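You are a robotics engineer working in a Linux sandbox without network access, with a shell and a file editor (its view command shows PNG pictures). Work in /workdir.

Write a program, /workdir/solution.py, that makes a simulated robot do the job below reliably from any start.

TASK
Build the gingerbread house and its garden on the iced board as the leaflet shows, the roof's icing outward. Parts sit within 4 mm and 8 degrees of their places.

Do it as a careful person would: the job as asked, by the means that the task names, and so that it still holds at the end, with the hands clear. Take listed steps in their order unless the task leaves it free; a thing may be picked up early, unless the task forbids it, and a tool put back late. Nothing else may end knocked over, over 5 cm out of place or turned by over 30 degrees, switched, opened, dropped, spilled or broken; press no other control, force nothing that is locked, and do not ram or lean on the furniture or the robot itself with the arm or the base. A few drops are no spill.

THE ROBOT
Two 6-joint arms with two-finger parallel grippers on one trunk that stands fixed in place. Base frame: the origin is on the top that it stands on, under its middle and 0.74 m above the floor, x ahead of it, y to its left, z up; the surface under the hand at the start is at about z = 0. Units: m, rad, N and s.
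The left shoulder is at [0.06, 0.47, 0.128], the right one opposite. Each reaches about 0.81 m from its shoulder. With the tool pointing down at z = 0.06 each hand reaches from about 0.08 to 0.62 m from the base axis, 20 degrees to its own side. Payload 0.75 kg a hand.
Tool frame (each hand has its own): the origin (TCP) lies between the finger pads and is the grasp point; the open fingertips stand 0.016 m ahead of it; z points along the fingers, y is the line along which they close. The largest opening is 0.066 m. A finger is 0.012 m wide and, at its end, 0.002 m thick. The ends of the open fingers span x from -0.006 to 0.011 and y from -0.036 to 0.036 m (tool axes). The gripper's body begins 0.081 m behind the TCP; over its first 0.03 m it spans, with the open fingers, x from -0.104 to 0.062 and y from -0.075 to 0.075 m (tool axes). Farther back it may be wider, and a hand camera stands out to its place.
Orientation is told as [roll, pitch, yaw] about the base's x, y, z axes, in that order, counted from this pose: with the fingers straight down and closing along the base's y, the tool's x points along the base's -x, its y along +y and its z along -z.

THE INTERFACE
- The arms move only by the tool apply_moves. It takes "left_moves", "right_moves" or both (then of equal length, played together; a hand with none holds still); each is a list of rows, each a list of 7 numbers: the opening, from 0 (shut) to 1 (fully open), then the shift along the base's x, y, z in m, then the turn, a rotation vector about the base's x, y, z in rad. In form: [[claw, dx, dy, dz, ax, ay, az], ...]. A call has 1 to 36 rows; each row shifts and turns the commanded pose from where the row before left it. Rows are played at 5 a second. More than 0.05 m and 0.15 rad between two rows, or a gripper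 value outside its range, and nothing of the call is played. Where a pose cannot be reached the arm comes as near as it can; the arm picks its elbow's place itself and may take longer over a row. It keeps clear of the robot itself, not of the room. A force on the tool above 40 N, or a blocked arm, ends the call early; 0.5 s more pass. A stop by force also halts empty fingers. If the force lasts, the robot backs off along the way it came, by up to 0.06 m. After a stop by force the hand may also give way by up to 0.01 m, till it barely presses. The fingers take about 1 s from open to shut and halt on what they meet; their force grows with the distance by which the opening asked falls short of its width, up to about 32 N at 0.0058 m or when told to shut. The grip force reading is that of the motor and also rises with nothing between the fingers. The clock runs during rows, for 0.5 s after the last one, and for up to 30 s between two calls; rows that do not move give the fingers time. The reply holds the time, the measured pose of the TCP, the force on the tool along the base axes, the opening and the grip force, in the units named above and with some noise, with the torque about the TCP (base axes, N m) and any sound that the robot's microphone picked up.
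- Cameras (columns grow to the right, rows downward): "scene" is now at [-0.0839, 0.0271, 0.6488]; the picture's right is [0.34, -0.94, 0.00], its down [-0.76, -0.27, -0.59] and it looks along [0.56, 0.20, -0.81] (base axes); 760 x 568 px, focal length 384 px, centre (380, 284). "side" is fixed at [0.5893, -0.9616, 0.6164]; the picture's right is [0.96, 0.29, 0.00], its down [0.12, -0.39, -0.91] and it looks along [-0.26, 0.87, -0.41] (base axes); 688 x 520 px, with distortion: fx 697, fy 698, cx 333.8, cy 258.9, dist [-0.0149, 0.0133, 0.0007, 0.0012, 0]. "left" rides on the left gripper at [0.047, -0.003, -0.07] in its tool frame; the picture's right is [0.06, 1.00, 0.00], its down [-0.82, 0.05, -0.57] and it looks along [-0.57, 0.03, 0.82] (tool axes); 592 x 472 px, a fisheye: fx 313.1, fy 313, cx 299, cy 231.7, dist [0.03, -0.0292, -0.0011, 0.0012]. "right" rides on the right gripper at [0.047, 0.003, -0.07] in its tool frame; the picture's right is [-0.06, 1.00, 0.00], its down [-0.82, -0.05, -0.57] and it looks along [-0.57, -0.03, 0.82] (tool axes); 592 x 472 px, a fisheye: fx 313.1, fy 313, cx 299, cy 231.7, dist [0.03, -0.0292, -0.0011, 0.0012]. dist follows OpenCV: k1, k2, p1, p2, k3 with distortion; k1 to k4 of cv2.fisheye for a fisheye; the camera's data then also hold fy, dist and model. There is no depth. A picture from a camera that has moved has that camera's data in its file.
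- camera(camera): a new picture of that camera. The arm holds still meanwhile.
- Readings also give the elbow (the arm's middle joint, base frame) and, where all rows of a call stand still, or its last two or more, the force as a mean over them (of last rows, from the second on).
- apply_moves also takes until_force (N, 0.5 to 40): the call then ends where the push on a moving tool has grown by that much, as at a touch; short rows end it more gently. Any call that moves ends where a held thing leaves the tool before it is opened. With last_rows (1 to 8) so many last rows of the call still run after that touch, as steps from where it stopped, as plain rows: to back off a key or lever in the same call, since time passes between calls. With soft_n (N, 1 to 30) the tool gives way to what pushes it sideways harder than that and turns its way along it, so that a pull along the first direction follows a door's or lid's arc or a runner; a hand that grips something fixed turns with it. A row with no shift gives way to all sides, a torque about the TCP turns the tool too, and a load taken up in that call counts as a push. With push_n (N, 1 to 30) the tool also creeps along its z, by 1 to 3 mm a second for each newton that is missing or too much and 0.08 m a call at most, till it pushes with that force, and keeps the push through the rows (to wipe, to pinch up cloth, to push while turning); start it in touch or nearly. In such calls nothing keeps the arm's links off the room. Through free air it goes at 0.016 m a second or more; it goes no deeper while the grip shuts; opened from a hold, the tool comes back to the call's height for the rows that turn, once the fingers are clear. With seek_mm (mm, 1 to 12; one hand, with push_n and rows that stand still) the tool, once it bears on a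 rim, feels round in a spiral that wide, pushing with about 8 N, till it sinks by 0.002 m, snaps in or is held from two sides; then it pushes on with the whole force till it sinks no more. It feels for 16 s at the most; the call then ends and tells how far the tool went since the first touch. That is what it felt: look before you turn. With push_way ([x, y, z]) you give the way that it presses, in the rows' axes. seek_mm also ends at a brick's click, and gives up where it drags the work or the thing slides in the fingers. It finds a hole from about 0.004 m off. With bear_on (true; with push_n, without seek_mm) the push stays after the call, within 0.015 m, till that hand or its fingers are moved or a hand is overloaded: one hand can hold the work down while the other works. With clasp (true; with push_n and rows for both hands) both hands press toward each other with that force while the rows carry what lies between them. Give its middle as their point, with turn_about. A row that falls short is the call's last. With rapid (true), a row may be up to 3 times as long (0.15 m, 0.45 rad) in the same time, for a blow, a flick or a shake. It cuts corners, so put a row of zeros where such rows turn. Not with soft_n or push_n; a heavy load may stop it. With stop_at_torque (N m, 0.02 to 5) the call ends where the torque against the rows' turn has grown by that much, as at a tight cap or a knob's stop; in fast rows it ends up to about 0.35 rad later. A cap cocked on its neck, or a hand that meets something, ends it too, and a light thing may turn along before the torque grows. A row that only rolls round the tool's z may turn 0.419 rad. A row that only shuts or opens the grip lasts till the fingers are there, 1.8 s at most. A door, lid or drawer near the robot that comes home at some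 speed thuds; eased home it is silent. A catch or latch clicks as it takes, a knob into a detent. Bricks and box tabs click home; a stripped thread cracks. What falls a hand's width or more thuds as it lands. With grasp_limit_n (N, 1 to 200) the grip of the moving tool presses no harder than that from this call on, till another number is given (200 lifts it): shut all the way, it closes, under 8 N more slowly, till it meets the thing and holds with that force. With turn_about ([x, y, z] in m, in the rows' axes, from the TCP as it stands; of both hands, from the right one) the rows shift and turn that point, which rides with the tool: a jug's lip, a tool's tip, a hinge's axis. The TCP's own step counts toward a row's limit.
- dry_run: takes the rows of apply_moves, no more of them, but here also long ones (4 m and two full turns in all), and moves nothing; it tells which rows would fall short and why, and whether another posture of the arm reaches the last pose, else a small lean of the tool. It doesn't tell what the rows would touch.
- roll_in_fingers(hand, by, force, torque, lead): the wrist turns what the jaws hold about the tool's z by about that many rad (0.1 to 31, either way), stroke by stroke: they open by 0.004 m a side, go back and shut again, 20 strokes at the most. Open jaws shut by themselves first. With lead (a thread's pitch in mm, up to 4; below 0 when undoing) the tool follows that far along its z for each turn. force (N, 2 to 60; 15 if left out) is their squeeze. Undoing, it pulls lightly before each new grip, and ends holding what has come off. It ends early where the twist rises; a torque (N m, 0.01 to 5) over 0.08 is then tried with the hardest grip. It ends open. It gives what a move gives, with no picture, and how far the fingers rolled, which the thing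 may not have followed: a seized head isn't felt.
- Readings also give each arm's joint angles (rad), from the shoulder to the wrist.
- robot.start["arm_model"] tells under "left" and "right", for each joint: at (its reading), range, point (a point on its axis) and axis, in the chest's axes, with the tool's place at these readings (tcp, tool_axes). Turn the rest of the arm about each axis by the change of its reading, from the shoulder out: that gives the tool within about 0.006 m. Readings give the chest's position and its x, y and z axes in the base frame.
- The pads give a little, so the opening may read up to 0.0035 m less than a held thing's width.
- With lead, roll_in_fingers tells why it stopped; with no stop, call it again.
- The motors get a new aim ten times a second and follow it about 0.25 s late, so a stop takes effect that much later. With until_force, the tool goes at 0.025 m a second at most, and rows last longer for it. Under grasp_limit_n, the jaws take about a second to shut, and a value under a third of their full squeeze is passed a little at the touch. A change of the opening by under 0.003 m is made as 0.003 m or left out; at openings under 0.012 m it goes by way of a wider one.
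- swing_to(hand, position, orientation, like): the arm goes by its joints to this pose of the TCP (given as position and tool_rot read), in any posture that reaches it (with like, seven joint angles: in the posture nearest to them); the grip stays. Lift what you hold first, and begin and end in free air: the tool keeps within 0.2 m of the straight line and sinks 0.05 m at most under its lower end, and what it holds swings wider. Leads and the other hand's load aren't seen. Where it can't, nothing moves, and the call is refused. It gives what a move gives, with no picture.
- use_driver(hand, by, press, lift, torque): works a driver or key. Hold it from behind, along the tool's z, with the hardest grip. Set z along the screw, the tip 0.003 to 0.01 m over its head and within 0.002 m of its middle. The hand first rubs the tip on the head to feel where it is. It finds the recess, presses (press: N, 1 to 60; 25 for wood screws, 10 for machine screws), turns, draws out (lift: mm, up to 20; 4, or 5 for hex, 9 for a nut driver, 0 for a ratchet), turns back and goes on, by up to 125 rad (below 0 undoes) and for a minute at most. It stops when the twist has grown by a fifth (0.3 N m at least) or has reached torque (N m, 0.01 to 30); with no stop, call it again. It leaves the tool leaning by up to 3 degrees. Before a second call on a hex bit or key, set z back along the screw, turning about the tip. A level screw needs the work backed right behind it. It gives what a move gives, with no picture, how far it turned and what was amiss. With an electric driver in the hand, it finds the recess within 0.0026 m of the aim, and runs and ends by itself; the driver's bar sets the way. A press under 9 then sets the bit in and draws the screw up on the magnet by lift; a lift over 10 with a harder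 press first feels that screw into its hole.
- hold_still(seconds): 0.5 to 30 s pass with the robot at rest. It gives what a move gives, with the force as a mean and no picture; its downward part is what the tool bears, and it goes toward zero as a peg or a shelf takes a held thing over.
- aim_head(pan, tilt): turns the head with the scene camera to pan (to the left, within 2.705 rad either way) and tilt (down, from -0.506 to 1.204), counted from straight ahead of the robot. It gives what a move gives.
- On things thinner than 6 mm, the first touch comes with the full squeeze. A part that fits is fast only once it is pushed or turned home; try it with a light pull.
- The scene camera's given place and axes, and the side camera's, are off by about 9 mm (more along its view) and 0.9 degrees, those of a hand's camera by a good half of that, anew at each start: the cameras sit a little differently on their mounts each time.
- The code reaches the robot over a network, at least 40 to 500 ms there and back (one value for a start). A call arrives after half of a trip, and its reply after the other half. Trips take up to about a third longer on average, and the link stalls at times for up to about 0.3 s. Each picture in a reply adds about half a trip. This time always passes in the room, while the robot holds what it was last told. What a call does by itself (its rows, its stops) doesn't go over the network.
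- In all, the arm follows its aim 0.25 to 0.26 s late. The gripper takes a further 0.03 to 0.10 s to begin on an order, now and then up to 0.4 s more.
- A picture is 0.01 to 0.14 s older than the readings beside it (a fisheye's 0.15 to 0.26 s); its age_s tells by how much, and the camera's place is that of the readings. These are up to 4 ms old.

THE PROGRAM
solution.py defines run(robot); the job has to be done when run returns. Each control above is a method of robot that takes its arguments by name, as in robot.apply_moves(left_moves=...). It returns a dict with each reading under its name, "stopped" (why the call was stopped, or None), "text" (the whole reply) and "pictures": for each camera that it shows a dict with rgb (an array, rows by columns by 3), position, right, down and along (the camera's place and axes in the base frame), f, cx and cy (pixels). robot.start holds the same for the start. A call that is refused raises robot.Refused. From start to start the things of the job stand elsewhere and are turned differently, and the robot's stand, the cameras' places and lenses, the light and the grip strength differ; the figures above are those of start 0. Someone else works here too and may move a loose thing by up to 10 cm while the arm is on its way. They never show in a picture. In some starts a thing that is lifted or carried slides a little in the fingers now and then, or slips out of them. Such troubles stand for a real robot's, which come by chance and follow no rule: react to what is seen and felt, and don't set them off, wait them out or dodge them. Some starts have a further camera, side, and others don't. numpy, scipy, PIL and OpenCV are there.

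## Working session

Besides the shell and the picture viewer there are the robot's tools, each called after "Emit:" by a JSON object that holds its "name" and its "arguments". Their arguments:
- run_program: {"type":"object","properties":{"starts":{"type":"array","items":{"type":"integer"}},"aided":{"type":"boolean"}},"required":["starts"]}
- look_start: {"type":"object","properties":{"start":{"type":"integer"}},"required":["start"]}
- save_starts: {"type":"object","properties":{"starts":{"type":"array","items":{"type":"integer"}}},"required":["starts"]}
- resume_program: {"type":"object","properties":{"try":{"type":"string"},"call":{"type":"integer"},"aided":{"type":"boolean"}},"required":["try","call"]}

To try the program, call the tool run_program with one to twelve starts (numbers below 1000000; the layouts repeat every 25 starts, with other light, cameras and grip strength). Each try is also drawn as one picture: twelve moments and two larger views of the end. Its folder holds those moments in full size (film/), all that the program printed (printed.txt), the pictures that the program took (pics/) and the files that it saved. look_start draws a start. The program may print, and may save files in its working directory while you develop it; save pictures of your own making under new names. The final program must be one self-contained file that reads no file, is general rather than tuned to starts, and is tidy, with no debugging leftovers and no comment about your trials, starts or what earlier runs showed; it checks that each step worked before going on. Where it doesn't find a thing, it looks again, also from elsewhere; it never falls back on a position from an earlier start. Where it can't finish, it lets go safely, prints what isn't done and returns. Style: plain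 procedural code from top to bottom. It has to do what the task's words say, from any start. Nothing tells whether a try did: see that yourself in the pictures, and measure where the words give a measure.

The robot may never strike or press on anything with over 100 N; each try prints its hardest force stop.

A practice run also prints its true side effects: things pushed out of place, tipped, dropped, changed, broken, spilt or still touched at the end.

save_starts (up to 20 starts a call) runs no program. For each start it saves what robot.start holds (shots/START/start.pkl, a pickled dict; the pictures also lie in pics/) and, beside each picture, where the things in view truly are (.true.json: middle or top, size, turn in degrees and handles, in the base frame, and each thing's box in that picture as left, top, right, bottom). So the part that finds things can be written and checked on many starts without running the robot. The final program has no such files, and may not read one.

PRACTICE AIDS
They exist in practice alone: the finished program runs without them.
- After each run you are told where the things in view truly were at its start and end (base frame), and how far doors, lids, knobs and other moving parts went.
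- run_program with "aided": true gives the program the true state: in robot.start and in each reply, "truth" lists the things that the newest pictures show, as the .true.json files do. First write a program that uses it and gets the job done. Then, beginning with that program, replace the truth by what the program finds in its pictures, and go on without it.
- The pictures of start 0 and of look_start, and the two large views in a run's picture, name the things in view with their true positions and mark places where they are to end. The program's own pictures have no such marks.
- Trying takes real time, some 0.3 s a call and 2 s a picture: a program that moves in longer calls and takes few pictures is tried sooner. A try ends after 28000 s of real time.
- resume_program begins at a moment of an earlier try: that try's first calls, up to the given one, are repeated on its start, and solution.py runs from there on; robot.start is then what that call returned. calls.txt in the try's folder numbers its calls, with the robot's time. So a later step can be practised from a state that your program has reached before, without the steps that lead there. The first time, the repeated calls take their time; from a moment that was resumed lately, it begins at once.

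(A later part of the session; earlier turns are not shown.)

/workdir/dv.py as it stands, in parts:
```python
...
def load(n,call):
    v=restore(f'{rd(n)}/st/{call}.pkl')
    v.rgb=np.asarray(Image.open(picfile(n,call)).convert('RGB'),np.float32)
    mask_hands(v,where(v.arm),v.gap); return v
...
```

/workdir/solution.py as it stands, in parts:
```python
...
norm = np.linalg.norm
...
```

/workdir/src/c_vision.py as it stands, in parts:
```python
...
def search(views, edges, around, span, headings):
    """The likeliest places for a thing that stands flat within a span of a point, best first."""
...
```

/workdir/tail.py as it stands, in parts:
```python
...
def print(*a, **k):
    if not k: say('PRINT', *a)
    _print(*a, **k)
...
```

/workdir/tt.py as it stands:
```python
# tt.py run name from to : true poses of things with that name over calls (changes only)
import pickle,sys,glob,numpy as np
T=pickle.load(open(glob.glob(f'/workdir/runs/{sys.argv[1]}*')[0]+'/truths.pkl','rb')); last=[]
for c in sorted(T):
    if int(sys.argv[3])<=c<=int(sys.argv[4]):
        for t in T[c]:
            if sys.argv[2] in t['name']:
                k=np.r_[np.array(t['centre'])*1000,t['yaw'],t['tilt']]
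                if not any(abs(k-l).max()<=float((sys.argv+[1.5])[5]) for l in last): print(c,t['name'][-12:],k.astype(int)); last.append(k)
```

```bash
cd /workdir && python3 - <<'EOF'
import pickle,numpy as np
T=pickle.load(open('runs/019_start35/truths.pkl','rb'))
cs=sorted(T)
print(cs[:5], len(cs))
for t in T[cs[-1]]: print({k:v for k,v in t.items() if k not in('box',)})
EOF
python3 tt.py 019_start35 lower 320 520 | tail -40; ./lg 019_start35 339 402 | grep -v "sight"
```

```text
[1, 2, 3, 4, 5] 667
{'name': 'iced house board', 'centre': [0.302, 0.17, 0.008], 'size': [0.28, 0.21, 0.016], 'yaw': 12.0, 'tilt': 0, 'foot_top_z': [0.0, 0.016]}
{'name': 'gingerbread side wall', 'centre': [0.252, 0.193, 0.048], 'size': [0.124, 0.006, 0.08], 'yaw': 102.0, 'tilt': 0, 'foot_top_z': [0.008, 0.088]}
{'name': 'gingerbread roof panel', 'centre': [0.262, 0.193, 0.114], 'size': [0.124, 0.006, 0.084], 'yaw': -77.0, 'tilt': 45, 'foot_top_z': [0.083, 0.146]}
{'name': 'gingerbread door gable', 'centre': [0.304, 0.16, 0.078], 'size': [0.142, 0.006, 0.123], 'yaw': -167.0, 'tilt': 0, 'foot_top_z': [0.016, 0.139]}
{'name': 'lower tree half', 'centre': [0.194, 0.165, 0.037], 'size': [0.056, 0.006, 0.058], 'yaw': 12.0, 'tilt': 2, 'foot_top_z': [0.008, 0.066]}
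{'name': 'pointed tree half', 'centre': [0.193, 0.165, 0.054], 'size': [0.056, 0.006, 0.076], 'yaw': -78.0, 'tilt': 0, 'foot_top_z': [0.016, 0.092]}
{'name': 'gingerbread side wall', 'centre': [0.338, 0.211, 0.048], 'size': [0.124, 0.006, 0.08], 'yaw': -77.0, 'tilt': 0, 'foot_top_z': [0.008, 0.088]}
{'name': 'gingerbread roof panel', 'centre': [0.327, 0.209, 0.114], 'size': [0.124, 0.006, 0.084], 'yaw': 103.0, 'tilt': 45, 'foot_top_z': [0.083, 0.146]}
{'name': 'gingerbread window gable', 'centre': [0.285, 0.244, 0.078], 'size': [0.142, 0.006, 0.123], 'yaw': 13.0, 'tilt': 0, 'foot_top_z': [0.016, 0.139]}
{'name': 'lower tree half', 'centre': [0.404, 0.212, 0.037], 'size': [0.056, 0.006, 0.058], 'yaw': -168.0, 'tilt': 0, 'foot_top_z': [0.008, 0.066]}
{'name': 'pointed tree half', 'centre': [0.403, 0.211, 0.054], 'size': [0.056, 0.006, 0.076], 'yaw': -77.0, 'tilt': 0, 'foot_top_z': [0.016, 0.092]}
{'name': 'gingerbread man', 'centre': [0.261, 0.083, 0.043], 'size': [0.049, 0.006, 0.07], 'yaw': 12.0, 'tilt': 0, 'foot_top_z': [0.008, 0.078]}
{'name': 'gingerbread fence', 'centre': [0.375, 0.109, 0.03], 'size': [0.065, 0.006, 0.043], 'yaw': -168.0, 'tilt': 0, 'foot_top_z': [0.008, 0.051]}
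{'name': 'lollipop', 'centre': [0.205, 0.075, 0.043], 'size': [0.022, 0.021, 0.068], 'yaw': 163.0, 'tilt': 0, 'foot_top_z': [0.009, 0.077]}
{'name': 'lollipop', 'centre': [0.436, 0.126, 0.043], 'size': [0.022, 0.021, 0.068], 'yaw': -46.0, 'tilt': 0, 'foot_top_z': [0.009, 0.077]}
{'name': 'striped candy stick', 'centre': [0.295, 0.201, 0.149], 'size': [0.12, 0.012, 0.012], 'yaw': -77.0, 'tilt': 0, 'foot_top_z': [0.143, 0.155]}
320 er tree half [193 162  42  11  11]
320 er tree half [ 267 -190   42  -85    0]
321 er tree half [190 164  42  12   8]
322 er tree half [193 166  39  12   1]
323 er tree half [193 167  37  12   0]
339 er tree half [ 265 -190  134  -85    1]
340 er tree half [301 -23 217  13  85]
344 er tree half [301 -22 219  12  85]
350 er tree half [301 -21 221  12  86]
358 er tree half [285  24 264  84  67]
374 er tree half [287  25 264  85  67]
376 er tree half [286  25 266  85  67]
378 er tree half [429 200 369  -1  29]
379 er tree half [ 413  206   90 -151    4]
380 er tree half [ 402  213   65 -167    1]
381 er tree half [ 401  214   63 -167    1]
385 er tree half [ 402  211   54 -167   11]
388 er tree half [ 403  211   49 -167   11]
390 er tree half [ 402  212   46 -166   10]
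392 er tree half [ 401  213   48 -167   11]
394 er tree half [ 405  209   42 -166   11]
395 er tree half [ 406  212   38 -168    8]
396 er tree half [ 403  213   37 -168    1]
447 er tree half [194 165  37  12   3]
[339] === CK 339 hand_over lower tree half grip [-1.7 0 6.8 0 60 0 ] t 1229
[340] travel left [300.7 -14.6 213.6] err [4.5 0 -4.6 0.1 0.8 0 ] cpu 0.1
[341] travel right [349.9 -54 246.8] err [4.3 -3.1 -1.3 0.1 0.1 0.5] cpu 0.0
[344] travel right [187.2 -98.8 268.4] err [0.9 1.2 -0.9 0.4 0 1.2] cpu 0.1
[347] travel right [286.4 -61.4 254.2] err [-0.3 0.2 0.2 0.2 0.3 -0.1] cpu 0.0
[349] glide r err [1.9 1.6 1 -0.2 0.1 0.1] F [-1.4, -2.0, 3.1]
[350] glide r err [-0.1 -0.5 1.2 0 -0.1 -0.2] F [-4.5, -7.4, -3.2]
[351] glide r err [-0.5 -1 -1 0.2 -0.4 -0.3] F [-2.9, -6.1, -0.3]
[352] glide r err [0 -0.5 0.4 0.1 0.1 0.4] F [-3.7, -7.2, -3.8]
[354] closed 0.0027 32.4
[356] glide l err [-1.9 -0.5 -1.6 0.2 -0.2 0.2] F [5.0, -9.2, 0.3]
[357] travel left [300.3 298 273.5] err [-0.3 -2 -3.5 0.4 -1 -0.4] cpu 0.0
[357] === CK 357 hand_over lower tree half grip [1 0 31.8 -178.5 0 23.5] t 1336
[358] travel right [287.2 2.8 262.2] err [1.3 0.1 0.3 0 0.1 -0.3] cpu 0.0
[359] travel left [333.2 63 270 ] err [-4 4.4 -3.3 0 -0.2 -0.2] cpu 0.0
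[362] travel left [253.5 62.3 318.7] err [0.5 3.5 -2.5 -0.3 0.4 0.1] cpu 0.1
[364] travel left [331.9 75.5 320.1] err [-3.5 2.7 0 -0.3 -0.3 -0.1] cpu 0.0
[367] travel left [274.4 73.7 297.1] err [-1.9 -0.7 -0.3 0 -0.4 -0.1] cpu 0.0
[369] glide l err [-0.8 0.1 2.2 -0.4 0.2 -0.3] F [1.4, -0.4, 5.1]
[370] glide l err [1.8 0.2 0 0.3 -0.2 0.4] F [1.2, -2.5, -5.6]
[371] glide l err [-2.1 -0.5 0.7 0 -0.1 0.2] F [-5.2, 6.9, -2.2]
[372] glide l err [0.3 -0.3 -0.8 -0.1 -0.1 0.2] F [0.8, -0.8, -6.7]
[374] closed 0.0022 32.7
[376] glide r err [-0.5 -1.1 1.1 -0.1 -0.1 -0.3] F [7.0, 9.5, 1.8]
[377] travel right [299.9 -302.8 273.1] err [0.1 -2.8 -3.1 -0.2 -0.7 0.6] cpu 0.0
[377] === CK 377 set_down lower tree half left q [-0.6 0.5 1.5 -0.2 1.3 2.4] t 1396
[380] travel left [399.3 213.8 78.5] err [0.8 0.1 -0.8 -0.2 0 -0.5] cpu 0.3
[381] travel right [391.4 112.5 114 ] err [-6.9 0.2 5.9 0.6 -0.8 0.1] cpu 0.1
[383] travel right [468.6 47.5 171.4] err [1.7 3.4 -2.3 -0.5 0.3 0.2] cpu 0.1
[385] glide l err [-1.1 0.5 -1.1 0.1 0.1 -0.6] F [-11.6, 7.1, -0.2]
[386] glide l err [-0.6 0.4 -0.3 0.1 0.2 0.1] F [-0.4, 0.7, -4.0]
[388] glide l err [-0.1 -1.1 1.3 0.1 0.1 0 ] F [1.8, -1.1, 4.2]
[390] glide l err [0 -1.1 -1.5 0 -0.3 0 ] F [13.4, -8.4, -0.2]
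[391] glide l err [0.1 -0.9 1.2 -0.3 0 0.1] F [-1.8, 0.5, -4.7]
[392] glide l err [-0.9 1.4 0 0.1 0.3 -0.3] F [1.7, -1.7, 4.2]
[393] glide l* err [-0.8 0.7 3.7 -0.1 0.2 -0.1] F [4.7, -2.2, 12.1]
[394] glide l* err [1.9 0.8 0.6 -0.1 -0.3 0.1] F [-10.8, 7.0, 1.1]
[395] glide l* err [-0.5 -0.8 -1.2 0.5 -0.1 -0.3] F [12.5, -7.7, 0.3]
[396] glide l* err [0.5 -1.6 0.4 -0.2 0.1 -0.2] F [10.4, -6.6, 0.7]
[397] glide l* err [1.4 -1.5 2.4 -0.5 -0.2 -0.3] F [10.7, -5.8, 3.0]
[399] glide l* err [1.6 -2 2.2 -0.3 -0.6 -0.4] F [-6.3, 2.9, 2.8]
[399] INSERT lower tree half True [1.6 -2 1.7 -0.3 -0.6 -0.4]
[401] glide l err [0 0.6 2 0.1 0.1 0.5] F [0.9, -0.5, -7.1]
```

```bash
cd /workdir && python3 - <<'EOF'
import pickle,numpy as np
np.set_printoptions(precision=1,suppress=True)
M=pickle.load(open('runs/019_start35/moves.pkl','rb'))
for m in M:
    if 278<=m[0]<=505 and (np.linalg.norm(m[6])>16 or m[7]<0.006 and m[2]<=3): print(m[0],m[1],m[2],m[6],m[7])
EOF
./lg 019_start35 278 293 | grep -v "xx"; ./lg 019_start35 403 417; printf 'def run(robot):\n    robot.hold_still(seconds=0.5)\n' > solution.py
```

```text
280 left 15 [-13.4, 14.0, 1.0] 0.066
282 left 16 [8.8, -18.2, -1.2] 0.0182
283 left 7 [6.5, -18.6, 0.2] 0.0182
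287 left 3 [-6.0, 17.3, -2.4] 0.0182
288 left 6 [-5.9, 17.3, -1.0] 0.0182
289 left 3 [7.6, -20.6, -1.1] 0.0182
293 left 8 [3.4, -15.7, 1.9] 0.066
295 left 5 [-5.3, 15.6, -1.3] 0.0182
296 left 5 [-5.1, 16.6, -1.1] 0.0182
303 left 2 [-1.8, 6.7, 3.0] 0.0043
304 left 12 [-6.7, 21.8, -5.3] 0.004
314 left 3 [0.5, 0.5, 4.1] 0.004
316 left 3 [-1.4, 2.0, 3.4] 0.004
317 left 3 [1.6, -7.9, -3.0] 0.004
318 left 3 [0.2, 0.6, 1.7] 0.004
329 left 21 [1.8, -16.0, 5.2] 0.066
336 left 7 [-6.8, 17.6, 1.8] 0.0175
338 left 2 [-1.1, 5.6, 2.3] 0.004
354 right 2 [-2.5, -6.4, -0.8] 0.0027
364 left 22 [-13.6, 9.5, -8.5] 0.066
374 left 2 [0.4, -3.1, 0.3] 0.0022
383 right 14 [-15.6, -10.8, -1.1] 0.0658
386 left 3 [-0.4, 0.7, -4.0] 0.0022
388 left 3 [1.8, -1.1, 4.2] 0.0022
390 left 3 [13.4, -8.4, -0.2] 0.0022
391 left 3 [-1.8, 0.5, -4.7] 0.0022
392 left 3 [1.7, -1.7, 4.2] 0.0022
397 left 3 [10.7, -5.8, 3.0] 0.0022
399 left 3 [-6.3, 2.9, 2.8] 0.0022
404 left 26 [1.9, -19.6, 1.8] 0.066
416 left 6 [7.6, -17.0, -1.9] 0.018
418 left 8 [7.3, -18.1, 3.5] 0.066
420 left 6 [-7.5, 16.7, -5.1] 0.0177
421 left 5 [-8.6, 19.0, -4.0] 0.0177
426 left 5 [-8.3, 18.2, -1.0] 0.0177
427 left 3 [8.7, -17.1, 1.4] 0.0177
429 left 2 [5.2, -10.8, -0.1] 0.0045
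430 left 9 [-9.7, 19.6, -5.9] 0.0045
438 left 3 [1.0, -2.1, -3.4] 0.0045
440 left 3 [0.4, -0.2, 5.0] 0.0045
442 left 3 [4.4, -9.2, 1.6] 0.0045
443 left 3 [-4.5, 6.4, -4.1] 0.0045
444 left 3 [0.2, -0.6, -4.9] 0.0045
458 right 3 [6.4, 14.7, -3.2] 0.018
460 right 5 [7.6, 13.8, -4.3] 0.018
463 right 2 [-0.7, -0.5, 3.6] 0.0045
467 left 26 [13.7, -11.5, 1.3] 0.066
478 left 2 [-4.3, 8.6, -0.5] 0.0032
483 left 3 [-11.3, 11.6, -3.8] 0.003
484 left 6 [-10.5, 11.8, -3.5] 0.003
490 left 3 [13.3, -13.6, 1.1] 0.003
491 left 3 [4.2, -4.2, -3.9] 0.003
493 left 3 [-0.1, 0.4, 3.3] 0.003
495 left 3 [4.2, -4.0, 4.2] 0.003
496 left 3 [-9.7, 9.1, -2.6] 0.003
497 left 3 [3.2, -3.2, 3.9] 0.003
[278] sight 278l board ok 134/0.80s1 134/0.80s1 134/0.80s1 134/0.80s1 [0.5 -0.8 0.6 -0.1 0 0.1] 
[278] sight 278l candy stick ok 76/0.79s2 [-0.2 0.2 -0.2 0.1 0.1 0.1] eye8,11,-1
[278] RESULT candy stick [-1.3 -0.2 -0.7] 0.4 true (array([-0.1, -0.2, -1 ]), 0)
[278] === CK 278 take lower tree half left grip [7.7 0 34.1 -178.5 0 23.5] cost 1.0 t 1025
[279] travel right [297.5 -302.7 272.6] err [2.5 -2.7 -2.6 -0.5 -0.5 -0.3] cpu 0.0
[280] travel left [311.6 -56 95.5] err [-0.5 1.1 2.4 -0.1 0.3 -0.2] cpu 0.1
[281] sight 281l tray ok 529/0.95s3 [0.1 1.9 -0.3 0.2 0.1 0.2] 
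[281] sight 281l lower tree half ok 60/0.86s2 [-0.3 0.2 0.3 -0.2 -0.1 0 ] eye10,-7,13
[283] travel left [256.2 -89.8 96.8] err [-0.4 -2 0.9 0.3 -0.1 0 ] cpu 0.1
[284] sight 284l tray ok 292/0.75s5 [-1.5 -0.6 -1.4 0 0.2 -0.1] 
[284] sight 284l lower tree half ok 66/0.89s2 [0.2 0.2 -0.1 -0.1 0 0 ] eye7,0,14
[285] glide l err [-3.5 2.3 -8.7 -0.3 -0.9 -0.2] F [-1.9, 3.8, 1.1]
[286] glide l err [-1.1 0.7 -3.3 -0.4 -0.5 0.2] F [0.7, -2.1, 4.7]
[287] glide l err [-0.7 -0.2 -0.9 0 0 -0.2] F [-6.0, 17.3, -2.4]
[288] glide l err [-0.9 1.2 0.7 0 0 -0.1] F [-5.9, 17.3, -1.0]
[289] glide l err [3.4 0.6 5.9 0.1 0.5 0.2] F [7.6, -20.6, -1.1]
[290] sight 290l tray ok 184/0.70s1 178/0.67s1 179/0.68s1 175/0.66s1 [0 0.1 -0.2 0.1 0 0 ] 
[290] sight 290l lower tree half ok 43/0.84s2 [0.1 0.3 0 0.1 0 0.1] eye6,0,9
[291] glide l err [0.5 -2.3 0.2 -0.2 0.3 0.3] F [2.3, -5.6, -4.3]
[291] PRINT lower tree half: the fingers didn't get around it
[292] glide l err [0.1 1.2 0.2 0.2 0.1 -0.1] F [0.7, -2.9, -6.2]
[292] === CK 292 take lower tree half left grip [7.7 0 34.1 -178.5 0 23.5] cost 1.0 t 1053
[293] travel left [212.9 -57.4 165.8] err [-1.2 -1.9 -2.7 0.5 -0.5 0.2] cpu 0.0
[403] sight 403r board ok 356/0.85s0 [-0.1 0.1 0.1 0 0 0 ] 
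[403] sight 403r lower tree half ok 69/0.77s1 69/0.77s1 69/0.77s1 68/0.76s1 [0.7 0 0 1.3 0.3 0 ] eye7,-22,21
[403] RESULT lower tree half [0.9 -0.6 -0.1] 1.3 true (array([1.7, -1.1, 0 ]), 0)
[403] === CK 403 take pointed tree half left grip [0 0 64 -177.3 0 31.3] cost 0.8 t 1504
[404] travel left [250.8 -90 146.4] err [-1 -0.6 -0.1 0.2 -0.5 -0.7] cpu 0.1
[405] sight 405l tray ok 387/0.93s3 [-2.4 -0.4 -0.8 0 0.3 -0.1] 
[405] sight 405l pointed tree half ok 68/0.89s1 [-0.1 -0.2 0.1 -0.4 0 -0.2] eye0,6,21
[406] travel right [298.7 -299.1 273.3] err [1.3 0.9 -3.3 -0.3 -0.4 -0.5] cpu 0.1
[408] travel left [303.9 -91.5 114.5] err [0 1.6 -0.7 -0.1 0.1 -0.5] cpu 0.1
[409] sight 409l tray ok 233/0.81s2 [-0.5 -0.2 -0.6 0.1 0.1 0.1] 
[409] sight 409l pointed tree half ok 43/0.78s2 [-0.2 0.3 0 0 0 0.1] eye6,0,15
[410] glide l err [-1.8 -1.9 -2.3 0 -0.3 -0.1] F [0.7, 1.0, 2.8]
[411] glide l err [0.9 -1.9 1 0.2 0.2 0.5] F [2.0, -4.4, 4.3]
[412] glide l err [1.3 -0.8 1.2 0 0.2 0.3] F [-4.2, 11.0, -0.8]
[413] glide l err [-0.8 1.7 -0.5 0.1 -0.2 -0.6] F [-4.3, 10.5, 1.5]
[414] glide l err [2.2 -0.9 2.8 -0.1 0.5 -0.1] F [5.6, -10.6, -0.6]
[415] sight 415l tray ok 235/0.81s1 [-0.1 -0.3 -0.1 0 0 -0.1] 
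[415] sight 415l pointed tree half ok 68/0.88s2 [0.2 0.2 -0.1 0.1 0.1 -0.1] eye6,0,11
[416] glide l err [1.6 -0.1 6.3 0.2 0.5 0.1] F [7.6, -17.0, -1.9]
[416] PRINT pointed tree half: the fingers didn't get around it
[417] glide l err [-0.1 0.6 -3.3 -0.2 -0.4 0.1] F [5.2, -10.6, -3.1]
[417] === CK 417 take pointed tree half left grip [0 0 64 -177.3 0 31.3] cost 0.7 t 1544
```

Emit:
{"name": "resume_program", "arguments": {"try": "019_start35", "call": 377, "aided": true}}

```text
start 35: the program ran to its end; ended at 917 s after 1 calls; force stops 0; side effects: gb foot1 broken; gb foot1 is still touched; picture: runs/020_start35/film.png
truly, at the start (base frame, m): iced house board middle [0.302, 0.17, 0.008], turned 12.0 degrees; gingerbread side wall middle [0.201, 0.437, 0.048], turned -100.0 degrees; gingerbread roof panel middle [0.28, 0.423, 0.05], turned -100.0 degrees; gingerbread door gable middle [0.358, 0.409, 0.07], turned -100.0 degrees; lower tree half middle [0.261, -0.106, 0.042], turned -85.0 degrees; pointed tree half middle [0.306, -0.103, 0.051], turned -85.0 degrees; gingerbread side wall middle [0.24, 0.43, 0.048], turned -100.0 degrees; gingerbread roof panel middle [0.319, 0.416, 0.05], turned -100.0 degrees; gingerbread window gable middle [0.398, 0.402, 0.07], turned -100.0 degrees; lower tree half middle [0.267, -0.19, 0.042], turned -85.0 degrees; pointed tree half middle [0.312, -0.186, 0.051], turned -85.0 degrees; gingerbread man middle [0.216, -0.108, 0.047], turned -85.0 degrees; gingerbread fence middle [0.222, -0.187, 0.034], turned -85.0 degrees; lollipop middle [0.494, -0.078, 0.009], turned 23.0 degrees; lollipop middle [0.516, -0.214, 0.009], turned 161.0 degrees; striped candy stick middle [0.169, -0.155, 0.03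], turned -85.0 degrees
truly, at the end (base frame, m): iced house board middle [0.302, 0.17, 0.008], turned 12.0 degrees; gingerbread side wall middle [0.252, 0.193, 0.048], turned 102.0 degrees; gingerbread roof panel middle [0.262, 0.193, 0.114], turned -77.0 degrees; gingerbread door gable middle [0.304, 0.16, 0.078], turned -167.0 degrees; lower tree half middle [0.193, 0.167, 0.037], turned 12.0 degrees; pointed tree half middle [0.305, -0.102, 0.051], turned -85.0 degrees; gingerbread side wall middle [0.338, 0.211, 0.048], turned -77.0 degrees; gingerbread roof panel middle [0.327, 0.209, 0.114], turned 103.0 degrees; gingerbread window gable middle [0.285, 0.244, 0.078], turned 13.0 degrees; lower tree half middle [0.286, 0.025, 0.268], turned 85.0 degrees; pointed tree half middle [0.311, -0.185, 0.051], turned -85.0 degrees; gingerbread man middle [0.215, -0.107, 0.047], turned -85.0 degrees; gingerbread fence middle [0.221, -0.187, 0.034], turned -85.0 degrees; lollipop middle [0.494, -0.078, 0.009], turned 23.0 degrees; lollipop middle [0.516, -0.214, 0.009], turned 161.0 degrees; striped candy stick middle [0.295, 0.201, 0.149], turned -77.0 degrees
```

Emit:
{"name": "resume_program", "arguments": {"try": "019_start35", "call": 357, "aided": true}}

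```text
start 35: the program ran to its end; ended at 866 s after 1 calls; force stops 0; side effects: gb foot1 is still touched; picture: runs/021_start35/film.png
truly, at the start (base frame, m): iced house board middle [0.302, 0.17, 0.008], turned 12.0 degrees; gingerbread side wall middle [0.201, 0.437, 0.048], turned -100.0 degrees; gingerbread roof panel middle [0.28, 0.423, 0.05], turned -100.0 degrees; gingerbread door gable middle [0.358, 0.409, 0.07], turned -100.0 degrees; lower tree half middle [0.261, -0.106, 0.042], turned -85.0 degrees; pointed tree half middle [0.306, -0.103, 0.051], turned -85.0 degrees; gingerbread side wall middle [0.24, 0.43, 0.048], turned -100.0 degrees; gingerbread roof panel middle [0.319, 0.416, 0.05], turned -100.0 degrees; gingerbread window gable middle [0.398, 0.402, 0.07], turned -100.0 degrees; lower tree half middle [0.267, -0.19, 0.042], turned -85.0 degrees; pointed tree half middle [0.312, -0.186, 0.051], turned -85.0 degrees; gingerbread man middle [0.216, -0.108, 0.047], turned -85.0 degrees; gingerbread fence middle [0.222, -0.187, 0.034], turned -85.0 degrees; lollipop middle [0.494, -0.078, 0.009], turned 23.0 degrees; lollipop middle [0.516, -0.214, 0.009], turned 161.0 degrees; striped candy stick middle [0.169, -0.155, 0.03], turned -85.0 degrees
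truly, at the end (base frame, m): iced house board middle [0.302, 0.17, 0.008], turned 12.0 degrees; gingerbread side wall middle [0.252, 0.193, 0.048], turned 102.0 degrees; gingerbread roof panel middle [0.262, 0.193, 0.114], turned -77.0 degrees; gingerbread door gable middle [0.304, 0.16, 0.078], turned -167.0 degrees; lower tree half middle [0.193, 0.167, 0.037], turned 12.0 degrees; pointed tree half middle [0.305, -0.102, 0.051], turned -85.0 degrees; gingerbread side wall middle [0.338, 0.211, 0.048], turned -77.0 degrees; gingerbread roof panel middle [0.327, 0.209, 0.114], turned 103.0 degrees; gingerbread window gable middle [0.285, 0.244, 0.078], turned 13.0 degrees; lower tree half middle [0.3, -0.02, 0.221], turned 11.0 degrees; pointed tree half middle [0.311, -0.185, 0.051], turned -85.0 degrees; gingerbread man middle [0.215, -0.107, 0.047], turned -85.0 degrees; gingerbread fence middle [0.221, -0.187, 0.034], turned -85.0 degrees; lollipop middle [0.494, -0.078, 0.009], turned 23.0 degrees; lollipop middle [0.516, -0.214, 0.009], turned 161.0 degrees; striped candy stick middle [0.295, 0.201, 0.149], turned -77.0 degrees
```

```bash
cd /workdir; cat sv.py; python3 sv.py 019_start35 2 348:h 353:h 368:h 373:h >/dev/null 2>&1; python3 - <<'EOF'
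import cv2
im=cv2.imread('/workdir/v/a.png'); print(im.shape); cv2.imwrite('/workdir/v/a.png',cv2.resize(im,None,fx=1400/im.shape[1],fy=1400/im.shape[1],interpolation=cv2.INTER_AREA))
EOF
```

```text
# sv.py run k cols call[:thing[,thing]][@size] ...   overlays of fits, cropped around the first thing
from dv import *
n=sys.argv[1]; cols=int(sys.argv[2]); ims=[]
for a in sys.argv[3:]:
    a,_,size=a.partition('@'); c,_,names=a.partition(':'); v=load(n,int(c)); fs=[]
    things=[(load_of(world.arms[0]) or load_of(world.arms[1])) if x=='h' else world.board if x=='b' else world.tray if x=='t' else world.rack if x=='r' else world.parts[int(x)] for x in names.split(',') if x]
    for t in things:
        DEV.fits=[]; sight(v,t); fs.append(max(DEV.fits,key=lambda e:e.count*e.share))
    if size:
        m=pixels(v,apply(where(things[0]),things[0].shape.surface)); m=(m.min(0)+m.max(0))/2; r=int(size)/2; m=np.clip(m,r,(592-r,472-r))
        crop=(m[0]-r,m[1]-r,m[0]+r,m[1]+r); ims.append(draw(v,fs,400/int(size),crop))
    else: ims.append(draw(v,fs,1))
tile(ims,cols)
(944, 1184, 3)
```

View /workdir/v/a.png

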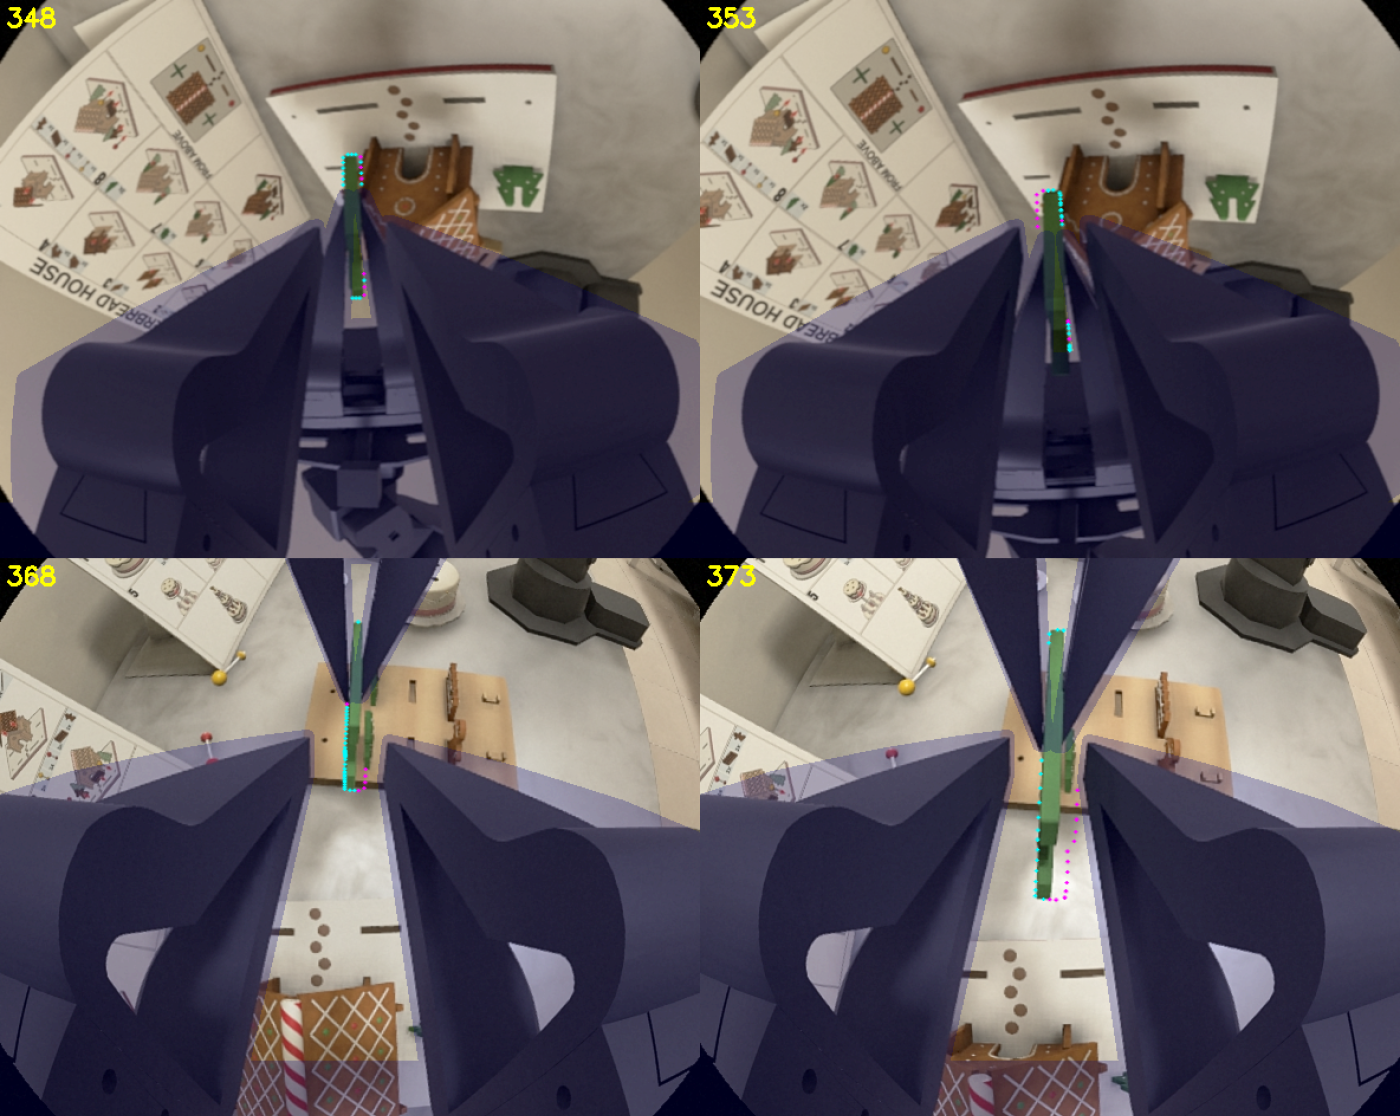

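```bash
cd /workdir && for r in runs/01[69]_*; do echo -n "$r: "; awk '/=== CK/{k=$5; n=$6} /closed/{ if(k=="hand_over") printf "%s %s/%s; ", n, $3,$4}' $r/log.txt; echo; done; grep -il "broken" runs/*/printed.txt runs/*/calls.txt | head; awk '/=== CK/{k=$5; n=$6} /closed/{ if(k=="take") print n, $3}' runs/019_*/log.txt | sort | uniq -c | awk '{printf "%s:%s×%s ",$2,$3,$1}'
```

```text
runs/016_start26: pointed 0.0037/21.0; pointed 0.0034/20.9; pointed 0.0034/20.9; pointed 0.0034/20.7; pointed 0.0034/20.9; pointed 0.0034/21.2; pointed 0.0034/21.1; pointed 0.0041/20.5; pointed 0.0037/21.0; pointed 0.0037/21.5; pointed 0.0037/20.6; pointed 0.0037/20.3; pointed 0.0037/21.3; yellow 0.0197/20.8; 
runs/016_start27: pointed 0.0029/32.5; pointed 0.002/32.9; pointed 0.0025/32.6; pointed 0.0017/32.7; pointed 0.0022/33.2; 
runs/016_start28: red 0.0193/32.7; red 0.0187/33.5; 
runs/016_start30: candy 0.0105/33.1; pointed 0.0027/32.3; pointed 0.0022/32.7; pointed 0.0024/32.9; pointed 0.0024/32.7; pointed 0.0024/33.1; pointed 0.0022/33.0; red 0.0194/33.4; red 0.0197/33.4; red 0.0218/32.6; 
runs/016_start31: pointed 0.0025/32.8; pointed 0.0028/32.7; pointed 0.0019/33.0; pointed 0.0022/32.6; pointed 0.0022/33.1; pointed 0.0022/33.6; pointed 0.0019/32.8; pointed 0.0019/33.7; pointed 0.0025/32.3; yellow 0.0195/32.7; red 0.0198/32.7; red 0.0183/32.9; 
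runs/016_start32: pointed 0.0034/32.7; pointed 0.0032/32.8; pointed 0.0029/32.8; pointed 0.0027/33.0; pointed 0.0026/33.0; pointed 0.0026/32.8; pointed 0.0026/33.4; pointed 0.0024/32.5; pointed 0.0026/32.8; pointed 0.0024/32.7; pointed 0.0026/32.7; pointed 0.0026/32.8; pointed 0.0026/33.4; pointed 0.0027/33.4; pointed 0.0024/32.6; pointed 0.0024/33.2; pointed 0.0024/33.3; pointed 0.0026/33.3; pointed 0.0026/32.6; pointed 0.0026/33.1; yellow 0.0189/32.7; red 0.0197/32.9; red 0.0184/33.0; 
runs/016_start33: pointed 0.0028/32.4; red 0.02/33.1; 
runs/016_start34: pointed 0.0031/32.8; pointed 0.0026/32.8; pointed 0.0026/32.9; pointed 0.0021/32.9; pointed 0.0023/32.7; pointed 0.0021/32.5; pointed 0.0021/32.5; pointed 0.0021/32.6; pointed 0.0021/33.4; pointed 0.0021/33.2; pointed 0.0021/32.9; pointed 0.0021/33.2; pointed 0.0023/32.7; pointed 0.0021/32.8; pointed 0.0021/33.0; pointed 0.0021/32.7; pointed 0.0021/33.3; pointed 0.0021/32.9; pointed 0.0021/32.9; pointed 0.0021/32.7; fence 0.0026/32.7; fence 0.0021/33.1; 
runs/016_start35: side 0.0022/32.8; lower 0.0025/32.4; lower 0.0022/32.6; pointed 0.0027/33.1; pointed 0.003/33.2; pointed 0.0022/32.9; pointed 0.0027/33.3; pointed 0.002/33.0; pointed 0.0025/33.0; pointed 0.002/32.2; pointed 0.0025/33.0; pointed 0.002/32.9; pointed 0.0025/32.9; pointed 0.002/33.1; pointed 0.0025/33.2; pointed 0.0025/33.2; pointed 0.0027/32.8; pointed 0.002/32.8; pointed 0.0027/33.3; pointed 0.002/32.4; pointed 0.0025/32.6; 
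runs/016_start36: pointed 0.003/32.9; pointed 0.0029/33.3; pointed 0.0022/32.8; pointed 0.0022/33.7; pointed 0.0023/33.0; pointed 0.002/32.9; pointed 0.0017/32.6; pointed 0.002/32.8; pointed 0.0017/32.8; pointed 0.002/32.9; red 0.0202/33.1; 
runs/016_start42: pointed 0.0032/29.8; pointed 0.0032/30.3; pointed 0.0028/29.9; red 0.0196/30.0; 
runs/016_start43: pointed 0.003/32.5; yellow 0.0188/33.2; 
runs/019_start29: lower 0.0031/32.5; lower 0.0024/33.0; yellow 0.0194/33.3; 
runs/019_start30: red 0.0194/33.3; 
runs/019_start31: 
runs/019_start35: lower 0.0027/32.4; lower 0.0022/32.7; pointed 0.0032/32.5; yellow 0.0195/32.9; 
runs/019_start37: lower 0.0031/32.8; lower 0.0026/33.0; fence 0.0029/32.7; fence 0.0026/33.6; yellow 0.0194/33.3; red 0.0196/32.9; 
runs/019_start39: red 0.0195/33.3; red 0.02/32.9; 
runs/019_start43: red 0.0201/33.1; 
runs/019_start45: yellow 0.0199/20.7; 
candy:0.0105×6 candy:0.0106×1 candy:0.0108×1 door:0.004×1 door:0.0043×1 door:0.0044×2 door:0.0046×1 door:0.0047×2 door:0.0053×1 fence:0.0037×1 fence:0.004×1 fence:0.0041×1 fence:0.0043×3 fence:0.0051×1 gingerbread:0.0039×1 gingerbread:0.0043×1 gingerbread:0.0044×1 gingerbread:0.0045×2 gingerbread:0.0047×1 gingerbread:0.0048×1 gingerbread:0.0056×1 lower:0.004×2 lower:0.0043×7 lower:0.0044×3 lower:0.0046×1 lower:0.0047×1 lower:0.0053×2 pointed:0.004×1 pointed:0.0041×1 pointed:0.0043×4 pointed:0.0044×1 pointed:0.0045×3 pointed:0.0046×1 pointed:0.0047×2 pointed:0.0048×1 pointed:0.0053×2 red:0.0028×1 red:0.003×2 red:0.0031×1 red:0.016×1 red:0.02×1 red:0.0201×2 roof:0.0036×1 roof:0.0037×2 roof:0.004×5 roof:0.0041×5 roof:0.0043×1 roof:0.005×2 side:0.0035×1 side:0.0037×2 side:0.0039×1 side:0.004×5 side:0.0041×3 side:0.0043×2 side:0.0046×1 side:0.005×1 window:0.004×1 window:0.0041×2 window:0.0043×4 window:0.005×1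 yellow:0.0025×1 yellow:0.0027×1 yellow:0.003×1 yellow:0.0031×2 yellow:0.0032×2 yellow:0.0201×1 
```

```bash
cd /workdir && cat > tg.py <<'EOF'
# glide errors on the way into grips
import glob,re,sys,numpy as np
for d in sorted(glob.glob(f'runs/{sys.argv[1]}*')):
    seq=[];name=''
    for l in open(d+'/log.txt'):
        if '=== CK' in l: name=' '.join(l.split()[4:6]); seq=[]
        if 'travel' in l: seq=[]
        m=re.search(r'glide \w err \[([^\]]*)\]',l)
        if m: seq.append(np.array(m[1].split(),float)[:3])
        if 'closed' in l or "get around" in l or 'missed' in l:
            n=[round(float(np.linalg.norm(s)),1) for s in seq]
            if 'PRINT' in l or n and n[-1]>2.5: print(d[-2:],l.split()[0],name,'FAIL' if 'PRINT' in l else '',' '.join(str(s.tolist()).replace(' ','') for s in seq[-4:]))
            seq=[]
EOF
python3 tg.py 019
```

```text
30 [290] take lower  [-1.2,-1.3,-1.6] [0.7,0.2,0.3] [1.6,1.4,1.6] [-0.5,-1.8,1.9]
35 [291] take lower FAIL [-0.7,-0.2,-0.9] [-0.9,1.2,0.7] [3.4,0.6,5.9] [0.5,-2.3,0.2]
35 [416] take pointed FAIL [1.3,-0.8,1.2] [-0.8,1.7,-0.5] [2.2,-0.9,2.8] [1.6,-0.1,6.3]
35 [641] take red  [-0.3,-0.3,-0.0] [-1.4,-1.8,-0.3] [0.7,-1.8,1.7]
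37 [470] take gingerbread  [0.5,-1.2,0.5] [0.2,0.7,-2.3] [-1.5,0.2,-2.1]
39 [471] take gingerbread  [-1.6,0.5,1.4] [0.5,1.4,-1.6] [-0.3,1.3,-8.0] [1.8,-1.0,-4.0]
39 [546] take yellow  [-2.6,0.2,1.0] [1.0,0.2,-0.4] [-0.4,0.8,0.9] [2.5,-0.4,-1.3]
39 [586] take red  [-0.3,-0.5,0.7] [0.7,1.0,1.4] [-0.3,-0.8,0.9] [-2.6,-3.6,4.8]
39 [586] take red FAIL 
39 [597] take red FAIL [0.3,-1.1,-0.1] [-2.2,-2.3,-1.0] [-2.4,-2.2,-0.6] [11.7,7.0,4.7]
39 [645] hand_over red  [1.1,2.1,0.6] [0.6,-0.6,0.7] [0.8,-0.8,0.7] [-0.8,2.5,-0.1]
43 [809] hand_over red  [-1.8,0.5,-1.2] [-0.0,1.6,0.6] [0.1,-1.2,0.4] [2.6,-0.2,-0.7]
45 [269] take candy FAIL [1.2,-0.7,-1.1] [-1.7,-0.7,0.9] [1.4,0.6,3.1] [3.0,-1.1,5.4]
45 [387] take pointed FAIL [0.7,-0.4,-0.3] [-4.5,0.6,-4.6] [1.9,-1.6,2.5] [2.6,-0.3,7.7]
45 [399] take pointed FAIL [-1.7,-0.7,-0.4] [-0.2,0.7,-3.1] [2.3,-1.9,2.9] [0.3,0.5,1.9]
```

```bash
cd /workdir && python3 tt.py 019_start43 "tree" 284 520 2.5 | tail -50; grep -n -E "CK|PRINT|REPLY|INSERT|closed|RESULT" runs/019_start43/log.txt | sed -E 's/ +/ /g' | awk -F'[][]' '$2>283 && $2<490' | cut -c1-150
```

```text
342 er tree half [357 141  49 156  11]
347 er tree half [358 141  46 156  11]
348 er tree half [356 138  45 156  11]
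349 er tree half [355 143  43 157   8]
350 er tree half [359 143  38 157   1]
368 ed tree half [ 313  -81  129 -103    0]
369 ed tree half [164 217 165  67   1]
370 ed tree half [163 225 124  67   0]
376 ed tree half [163 225 127  66   1]
378 ed tree half [163 226 121  67   0]
384 ed tree half [163 226 114  67   1]
387 ed tree half [163 226 108  67   1]
389 ed tree half [161 228 103  67   1]
392 ed tree half [162 229  97  67   1]
393 ed tree half [162 228  67  67   1]
394 ed tree half [162 227  54  67   1]
396 er tree half [163 227  37 -23   4]
397 er tree half [166 234  36 -23  20]
397 ed tree half [162 229 115  67   1]
402 ed tree half [162 226 111  67   1]
410 er tree half [167 236  34 -23  26]
410 ed tree half [163 226  76  67   5]
411 er tree half [169 238  34 -24  35]
411 ed tree half [161 220  71  68  21]
413 er tree half [174 250  18 -23  90]
413 ed tree half [168 224 114  70  24]
423 ed tree half [160 225 103  67   1]
425 ed tree half [162 227  93  66   1]
426 ed tree half [162 227  64  66   1]
427 ed tree half [162 225  58  67   4]
429 ed tree half [163 225 113  67   4]
434 ed tree half [161 230 111  67   1]
435 ed tree half [161 231 107  67   0]
437 ed tree half [161 231 104  67   1]
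458 ed tree half [164 225  58  68   1]
460 ed tree half [162 224 117  67   1]
469 ed tree half [160 225 107  67   1]
470 ed tree half [160 225  99  67   1]
471 ed tree half [160 225  69  67   1]
479 ed tree half [163 222 214  68   1]
480 ed tree half [ 151  221  270 -175   22]
481 ed tree half [ 159  217  163 -113    1]
482 ed tree half [ 159  221  125 -113    1]
488 ed tree half [ 158  221  122 -113    1]
490 ed tree half [ 161  226  110 -113    1]
493 ed tree half [ 161  227  106 -113    0]
498 ed tree half [ 162  227   97 -113    0]
499 ed tree half [ 162  227   68 -113    0]
500 ed tree half [ 163  225   58 -113    1]
502 ed tree half [ 164  224  117 -113    1]
489:[293] closed 0.004 33.4
490:[294] === CK 294 set_down lower tree half left q [-1.3 -0.2 2.4 0.3 0.7 -1.1] t 979
514:[314] INSERT lower tree half True [-0.7 -0.8 0.2 -0.4 0.3 -0.2]
520:[318] RESULT lower tree half [-0.3 -0.6 -0.1] 0.8 true (array([ 0.3, -0.5, -0. ]), 0)
521:[318] === CK 318 take lower tree half left grip [ 0. 0. 27.9 173.9 0. 46.6] cost 1.3 t 1060
535:[331] closed 0.0043 32.7
536:[332] === CK 332 set_down lower tree half left q [-0.7 0.8 1.1 -0.2 1.8 -0.3] t 1097
561:[352] INSERT lower tree half True [ 0.6 -0.7 0.1 0. 0.5 -0.1]
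567:[356] RESULT lower tree half [-0.2 0.8 0.3] 0.6 true (array([-0.3, -0.4, -0. ]), 0)
568:[356] === CK 356 take pointed tree half left grip [ 0. 0. 64. -0. -160. -0.] cost 0.6 t 1202
581:[367] closed 0.0043 33.0
582:[368] === CK 368 set_down pointed tree half left q [-1.3 0. 2.1 0.2 1.3 0.5] t 1238
587:[375] REPLY None ["right hand out of reach, approached as far as the arm can: row 5 (row 5: the arm would meet the robot's body; short by 0.021 m 
588:[375] PRINT pointed tree half: the right arm was stopped: out of reach
589:[375] === CK 375 set_down pointed tree half left q [-1.3 0. 2.1 0.2 1.3 0.6] t 1301
591:[377] REPLY None ["right hand out of reach, approached as far as the arm can: row 2 (row 2: the arm would meet the robot's body; short by 0.026 m 
592:[377] PRINT pointed tree half: the right arm was stopped: out of reach
593:[377] === CK 377 set_down pointed tree half left q [-1.3 0. 2.1 0.2 1.3 0.6] t 1307
617:[396] INSERT pointed tree half False [ 0. 0.7 2.8 0.1 0. -0.1]
639:[412] INSERT pointed tree half False [-6.5 3.1 20.6 2. 20.7 -0.7]
661:[428] INSERT pointed tree half False [1.2 3.3 8. 0.8 2.6 0. ]
684:[445] INSERT pointed tree half False [1.6 0.3 8.8 0.6 1.7 0.1]
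704:[459] INSERT pointed tree half False [ 1.8 2.5 4.3 0.5 -0.6 0.4]
724:[473] INSERT pointed tree half False [ 2.4 0.1 4.5 0.2 -0.7 0.2]
729:[478] REPLY None ["right hand out of reach, approached as far as the arm can: row 35 (row 35: the arm would meet the robot's body; short by 0.025 
730:[478] PRINT pointed tree half: the right arm was stopped: out of reach
731:[479] === CK 479 set_down pointed tree half left q [-1.4 0. 2.1 0.2 1.4 -2.6] t 1676
733:[483] REPLY None ["right hand out of reach, approached as far as the arm can: row 1 (row 1: the arm would meet the robot's body; short by 0.006 m 
734:[483] PRINT pointed tree half: the right arm was stopped: out of reach
735:[483] === CK 483 set_down pointed tree half left q [-1.4 0. 2.1 0.2 1.4 -2.6] t 1707
```

```bash
cd /workdir && cat tj.py; python3 tj.py 019_start35 283 291; python3 tj.py 019_start35 408 416; python3 tj.py 019_start45 262 269;  python3 tj.py 019_start39 578 597
```

```text
# tj.py run from to : true pose of the held part relative to goal (part's goal frame) at each call, with the log
from dv import *
import re
n=sys.argv[1]; a,b=map(int,sys.argv[2:4]); T=pickle.load(open(rd(n)+'/truths.pkl','rb')); cs=calls(n)
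L={}
for l in open(rd(n)+'/log.txt'):
    m=re.match(r'\[(\d+)\] +(glide|sight|INSERT)(.*)',l)
    if m and 'board' not in l: L[int(m[1])]=L.get(int(m[1]),'')+' '+m[2][0]+re.sub(r'( \d+/\S+)( \d+/\S+)+',r'\1',m[3])
for c in range(a,b+1):
    restore(f'{rd(n)}/st/{max(x for x in cs if x<=c)}.pkl'); part=load_of(world.arms[0]) or load_of(world.arms[1]); DEV.truth=T.get(c)
    if not part: continue
    t=true_off(part); R=min((part.goal@l for l in likenesses(part.shape)[:2]),key=lambda g:apart(where(world.board)@g,where(part))[1])[:3,:3]
    p=true_of(part); yaw=(p['yaw']-heading(where(world.board)@part.goal)/DEG+90)%180-90 if p else 0
    say(c,'T',t and R.T@t[0],t and t[1],round(yaw,1),L.get(c,''))
```

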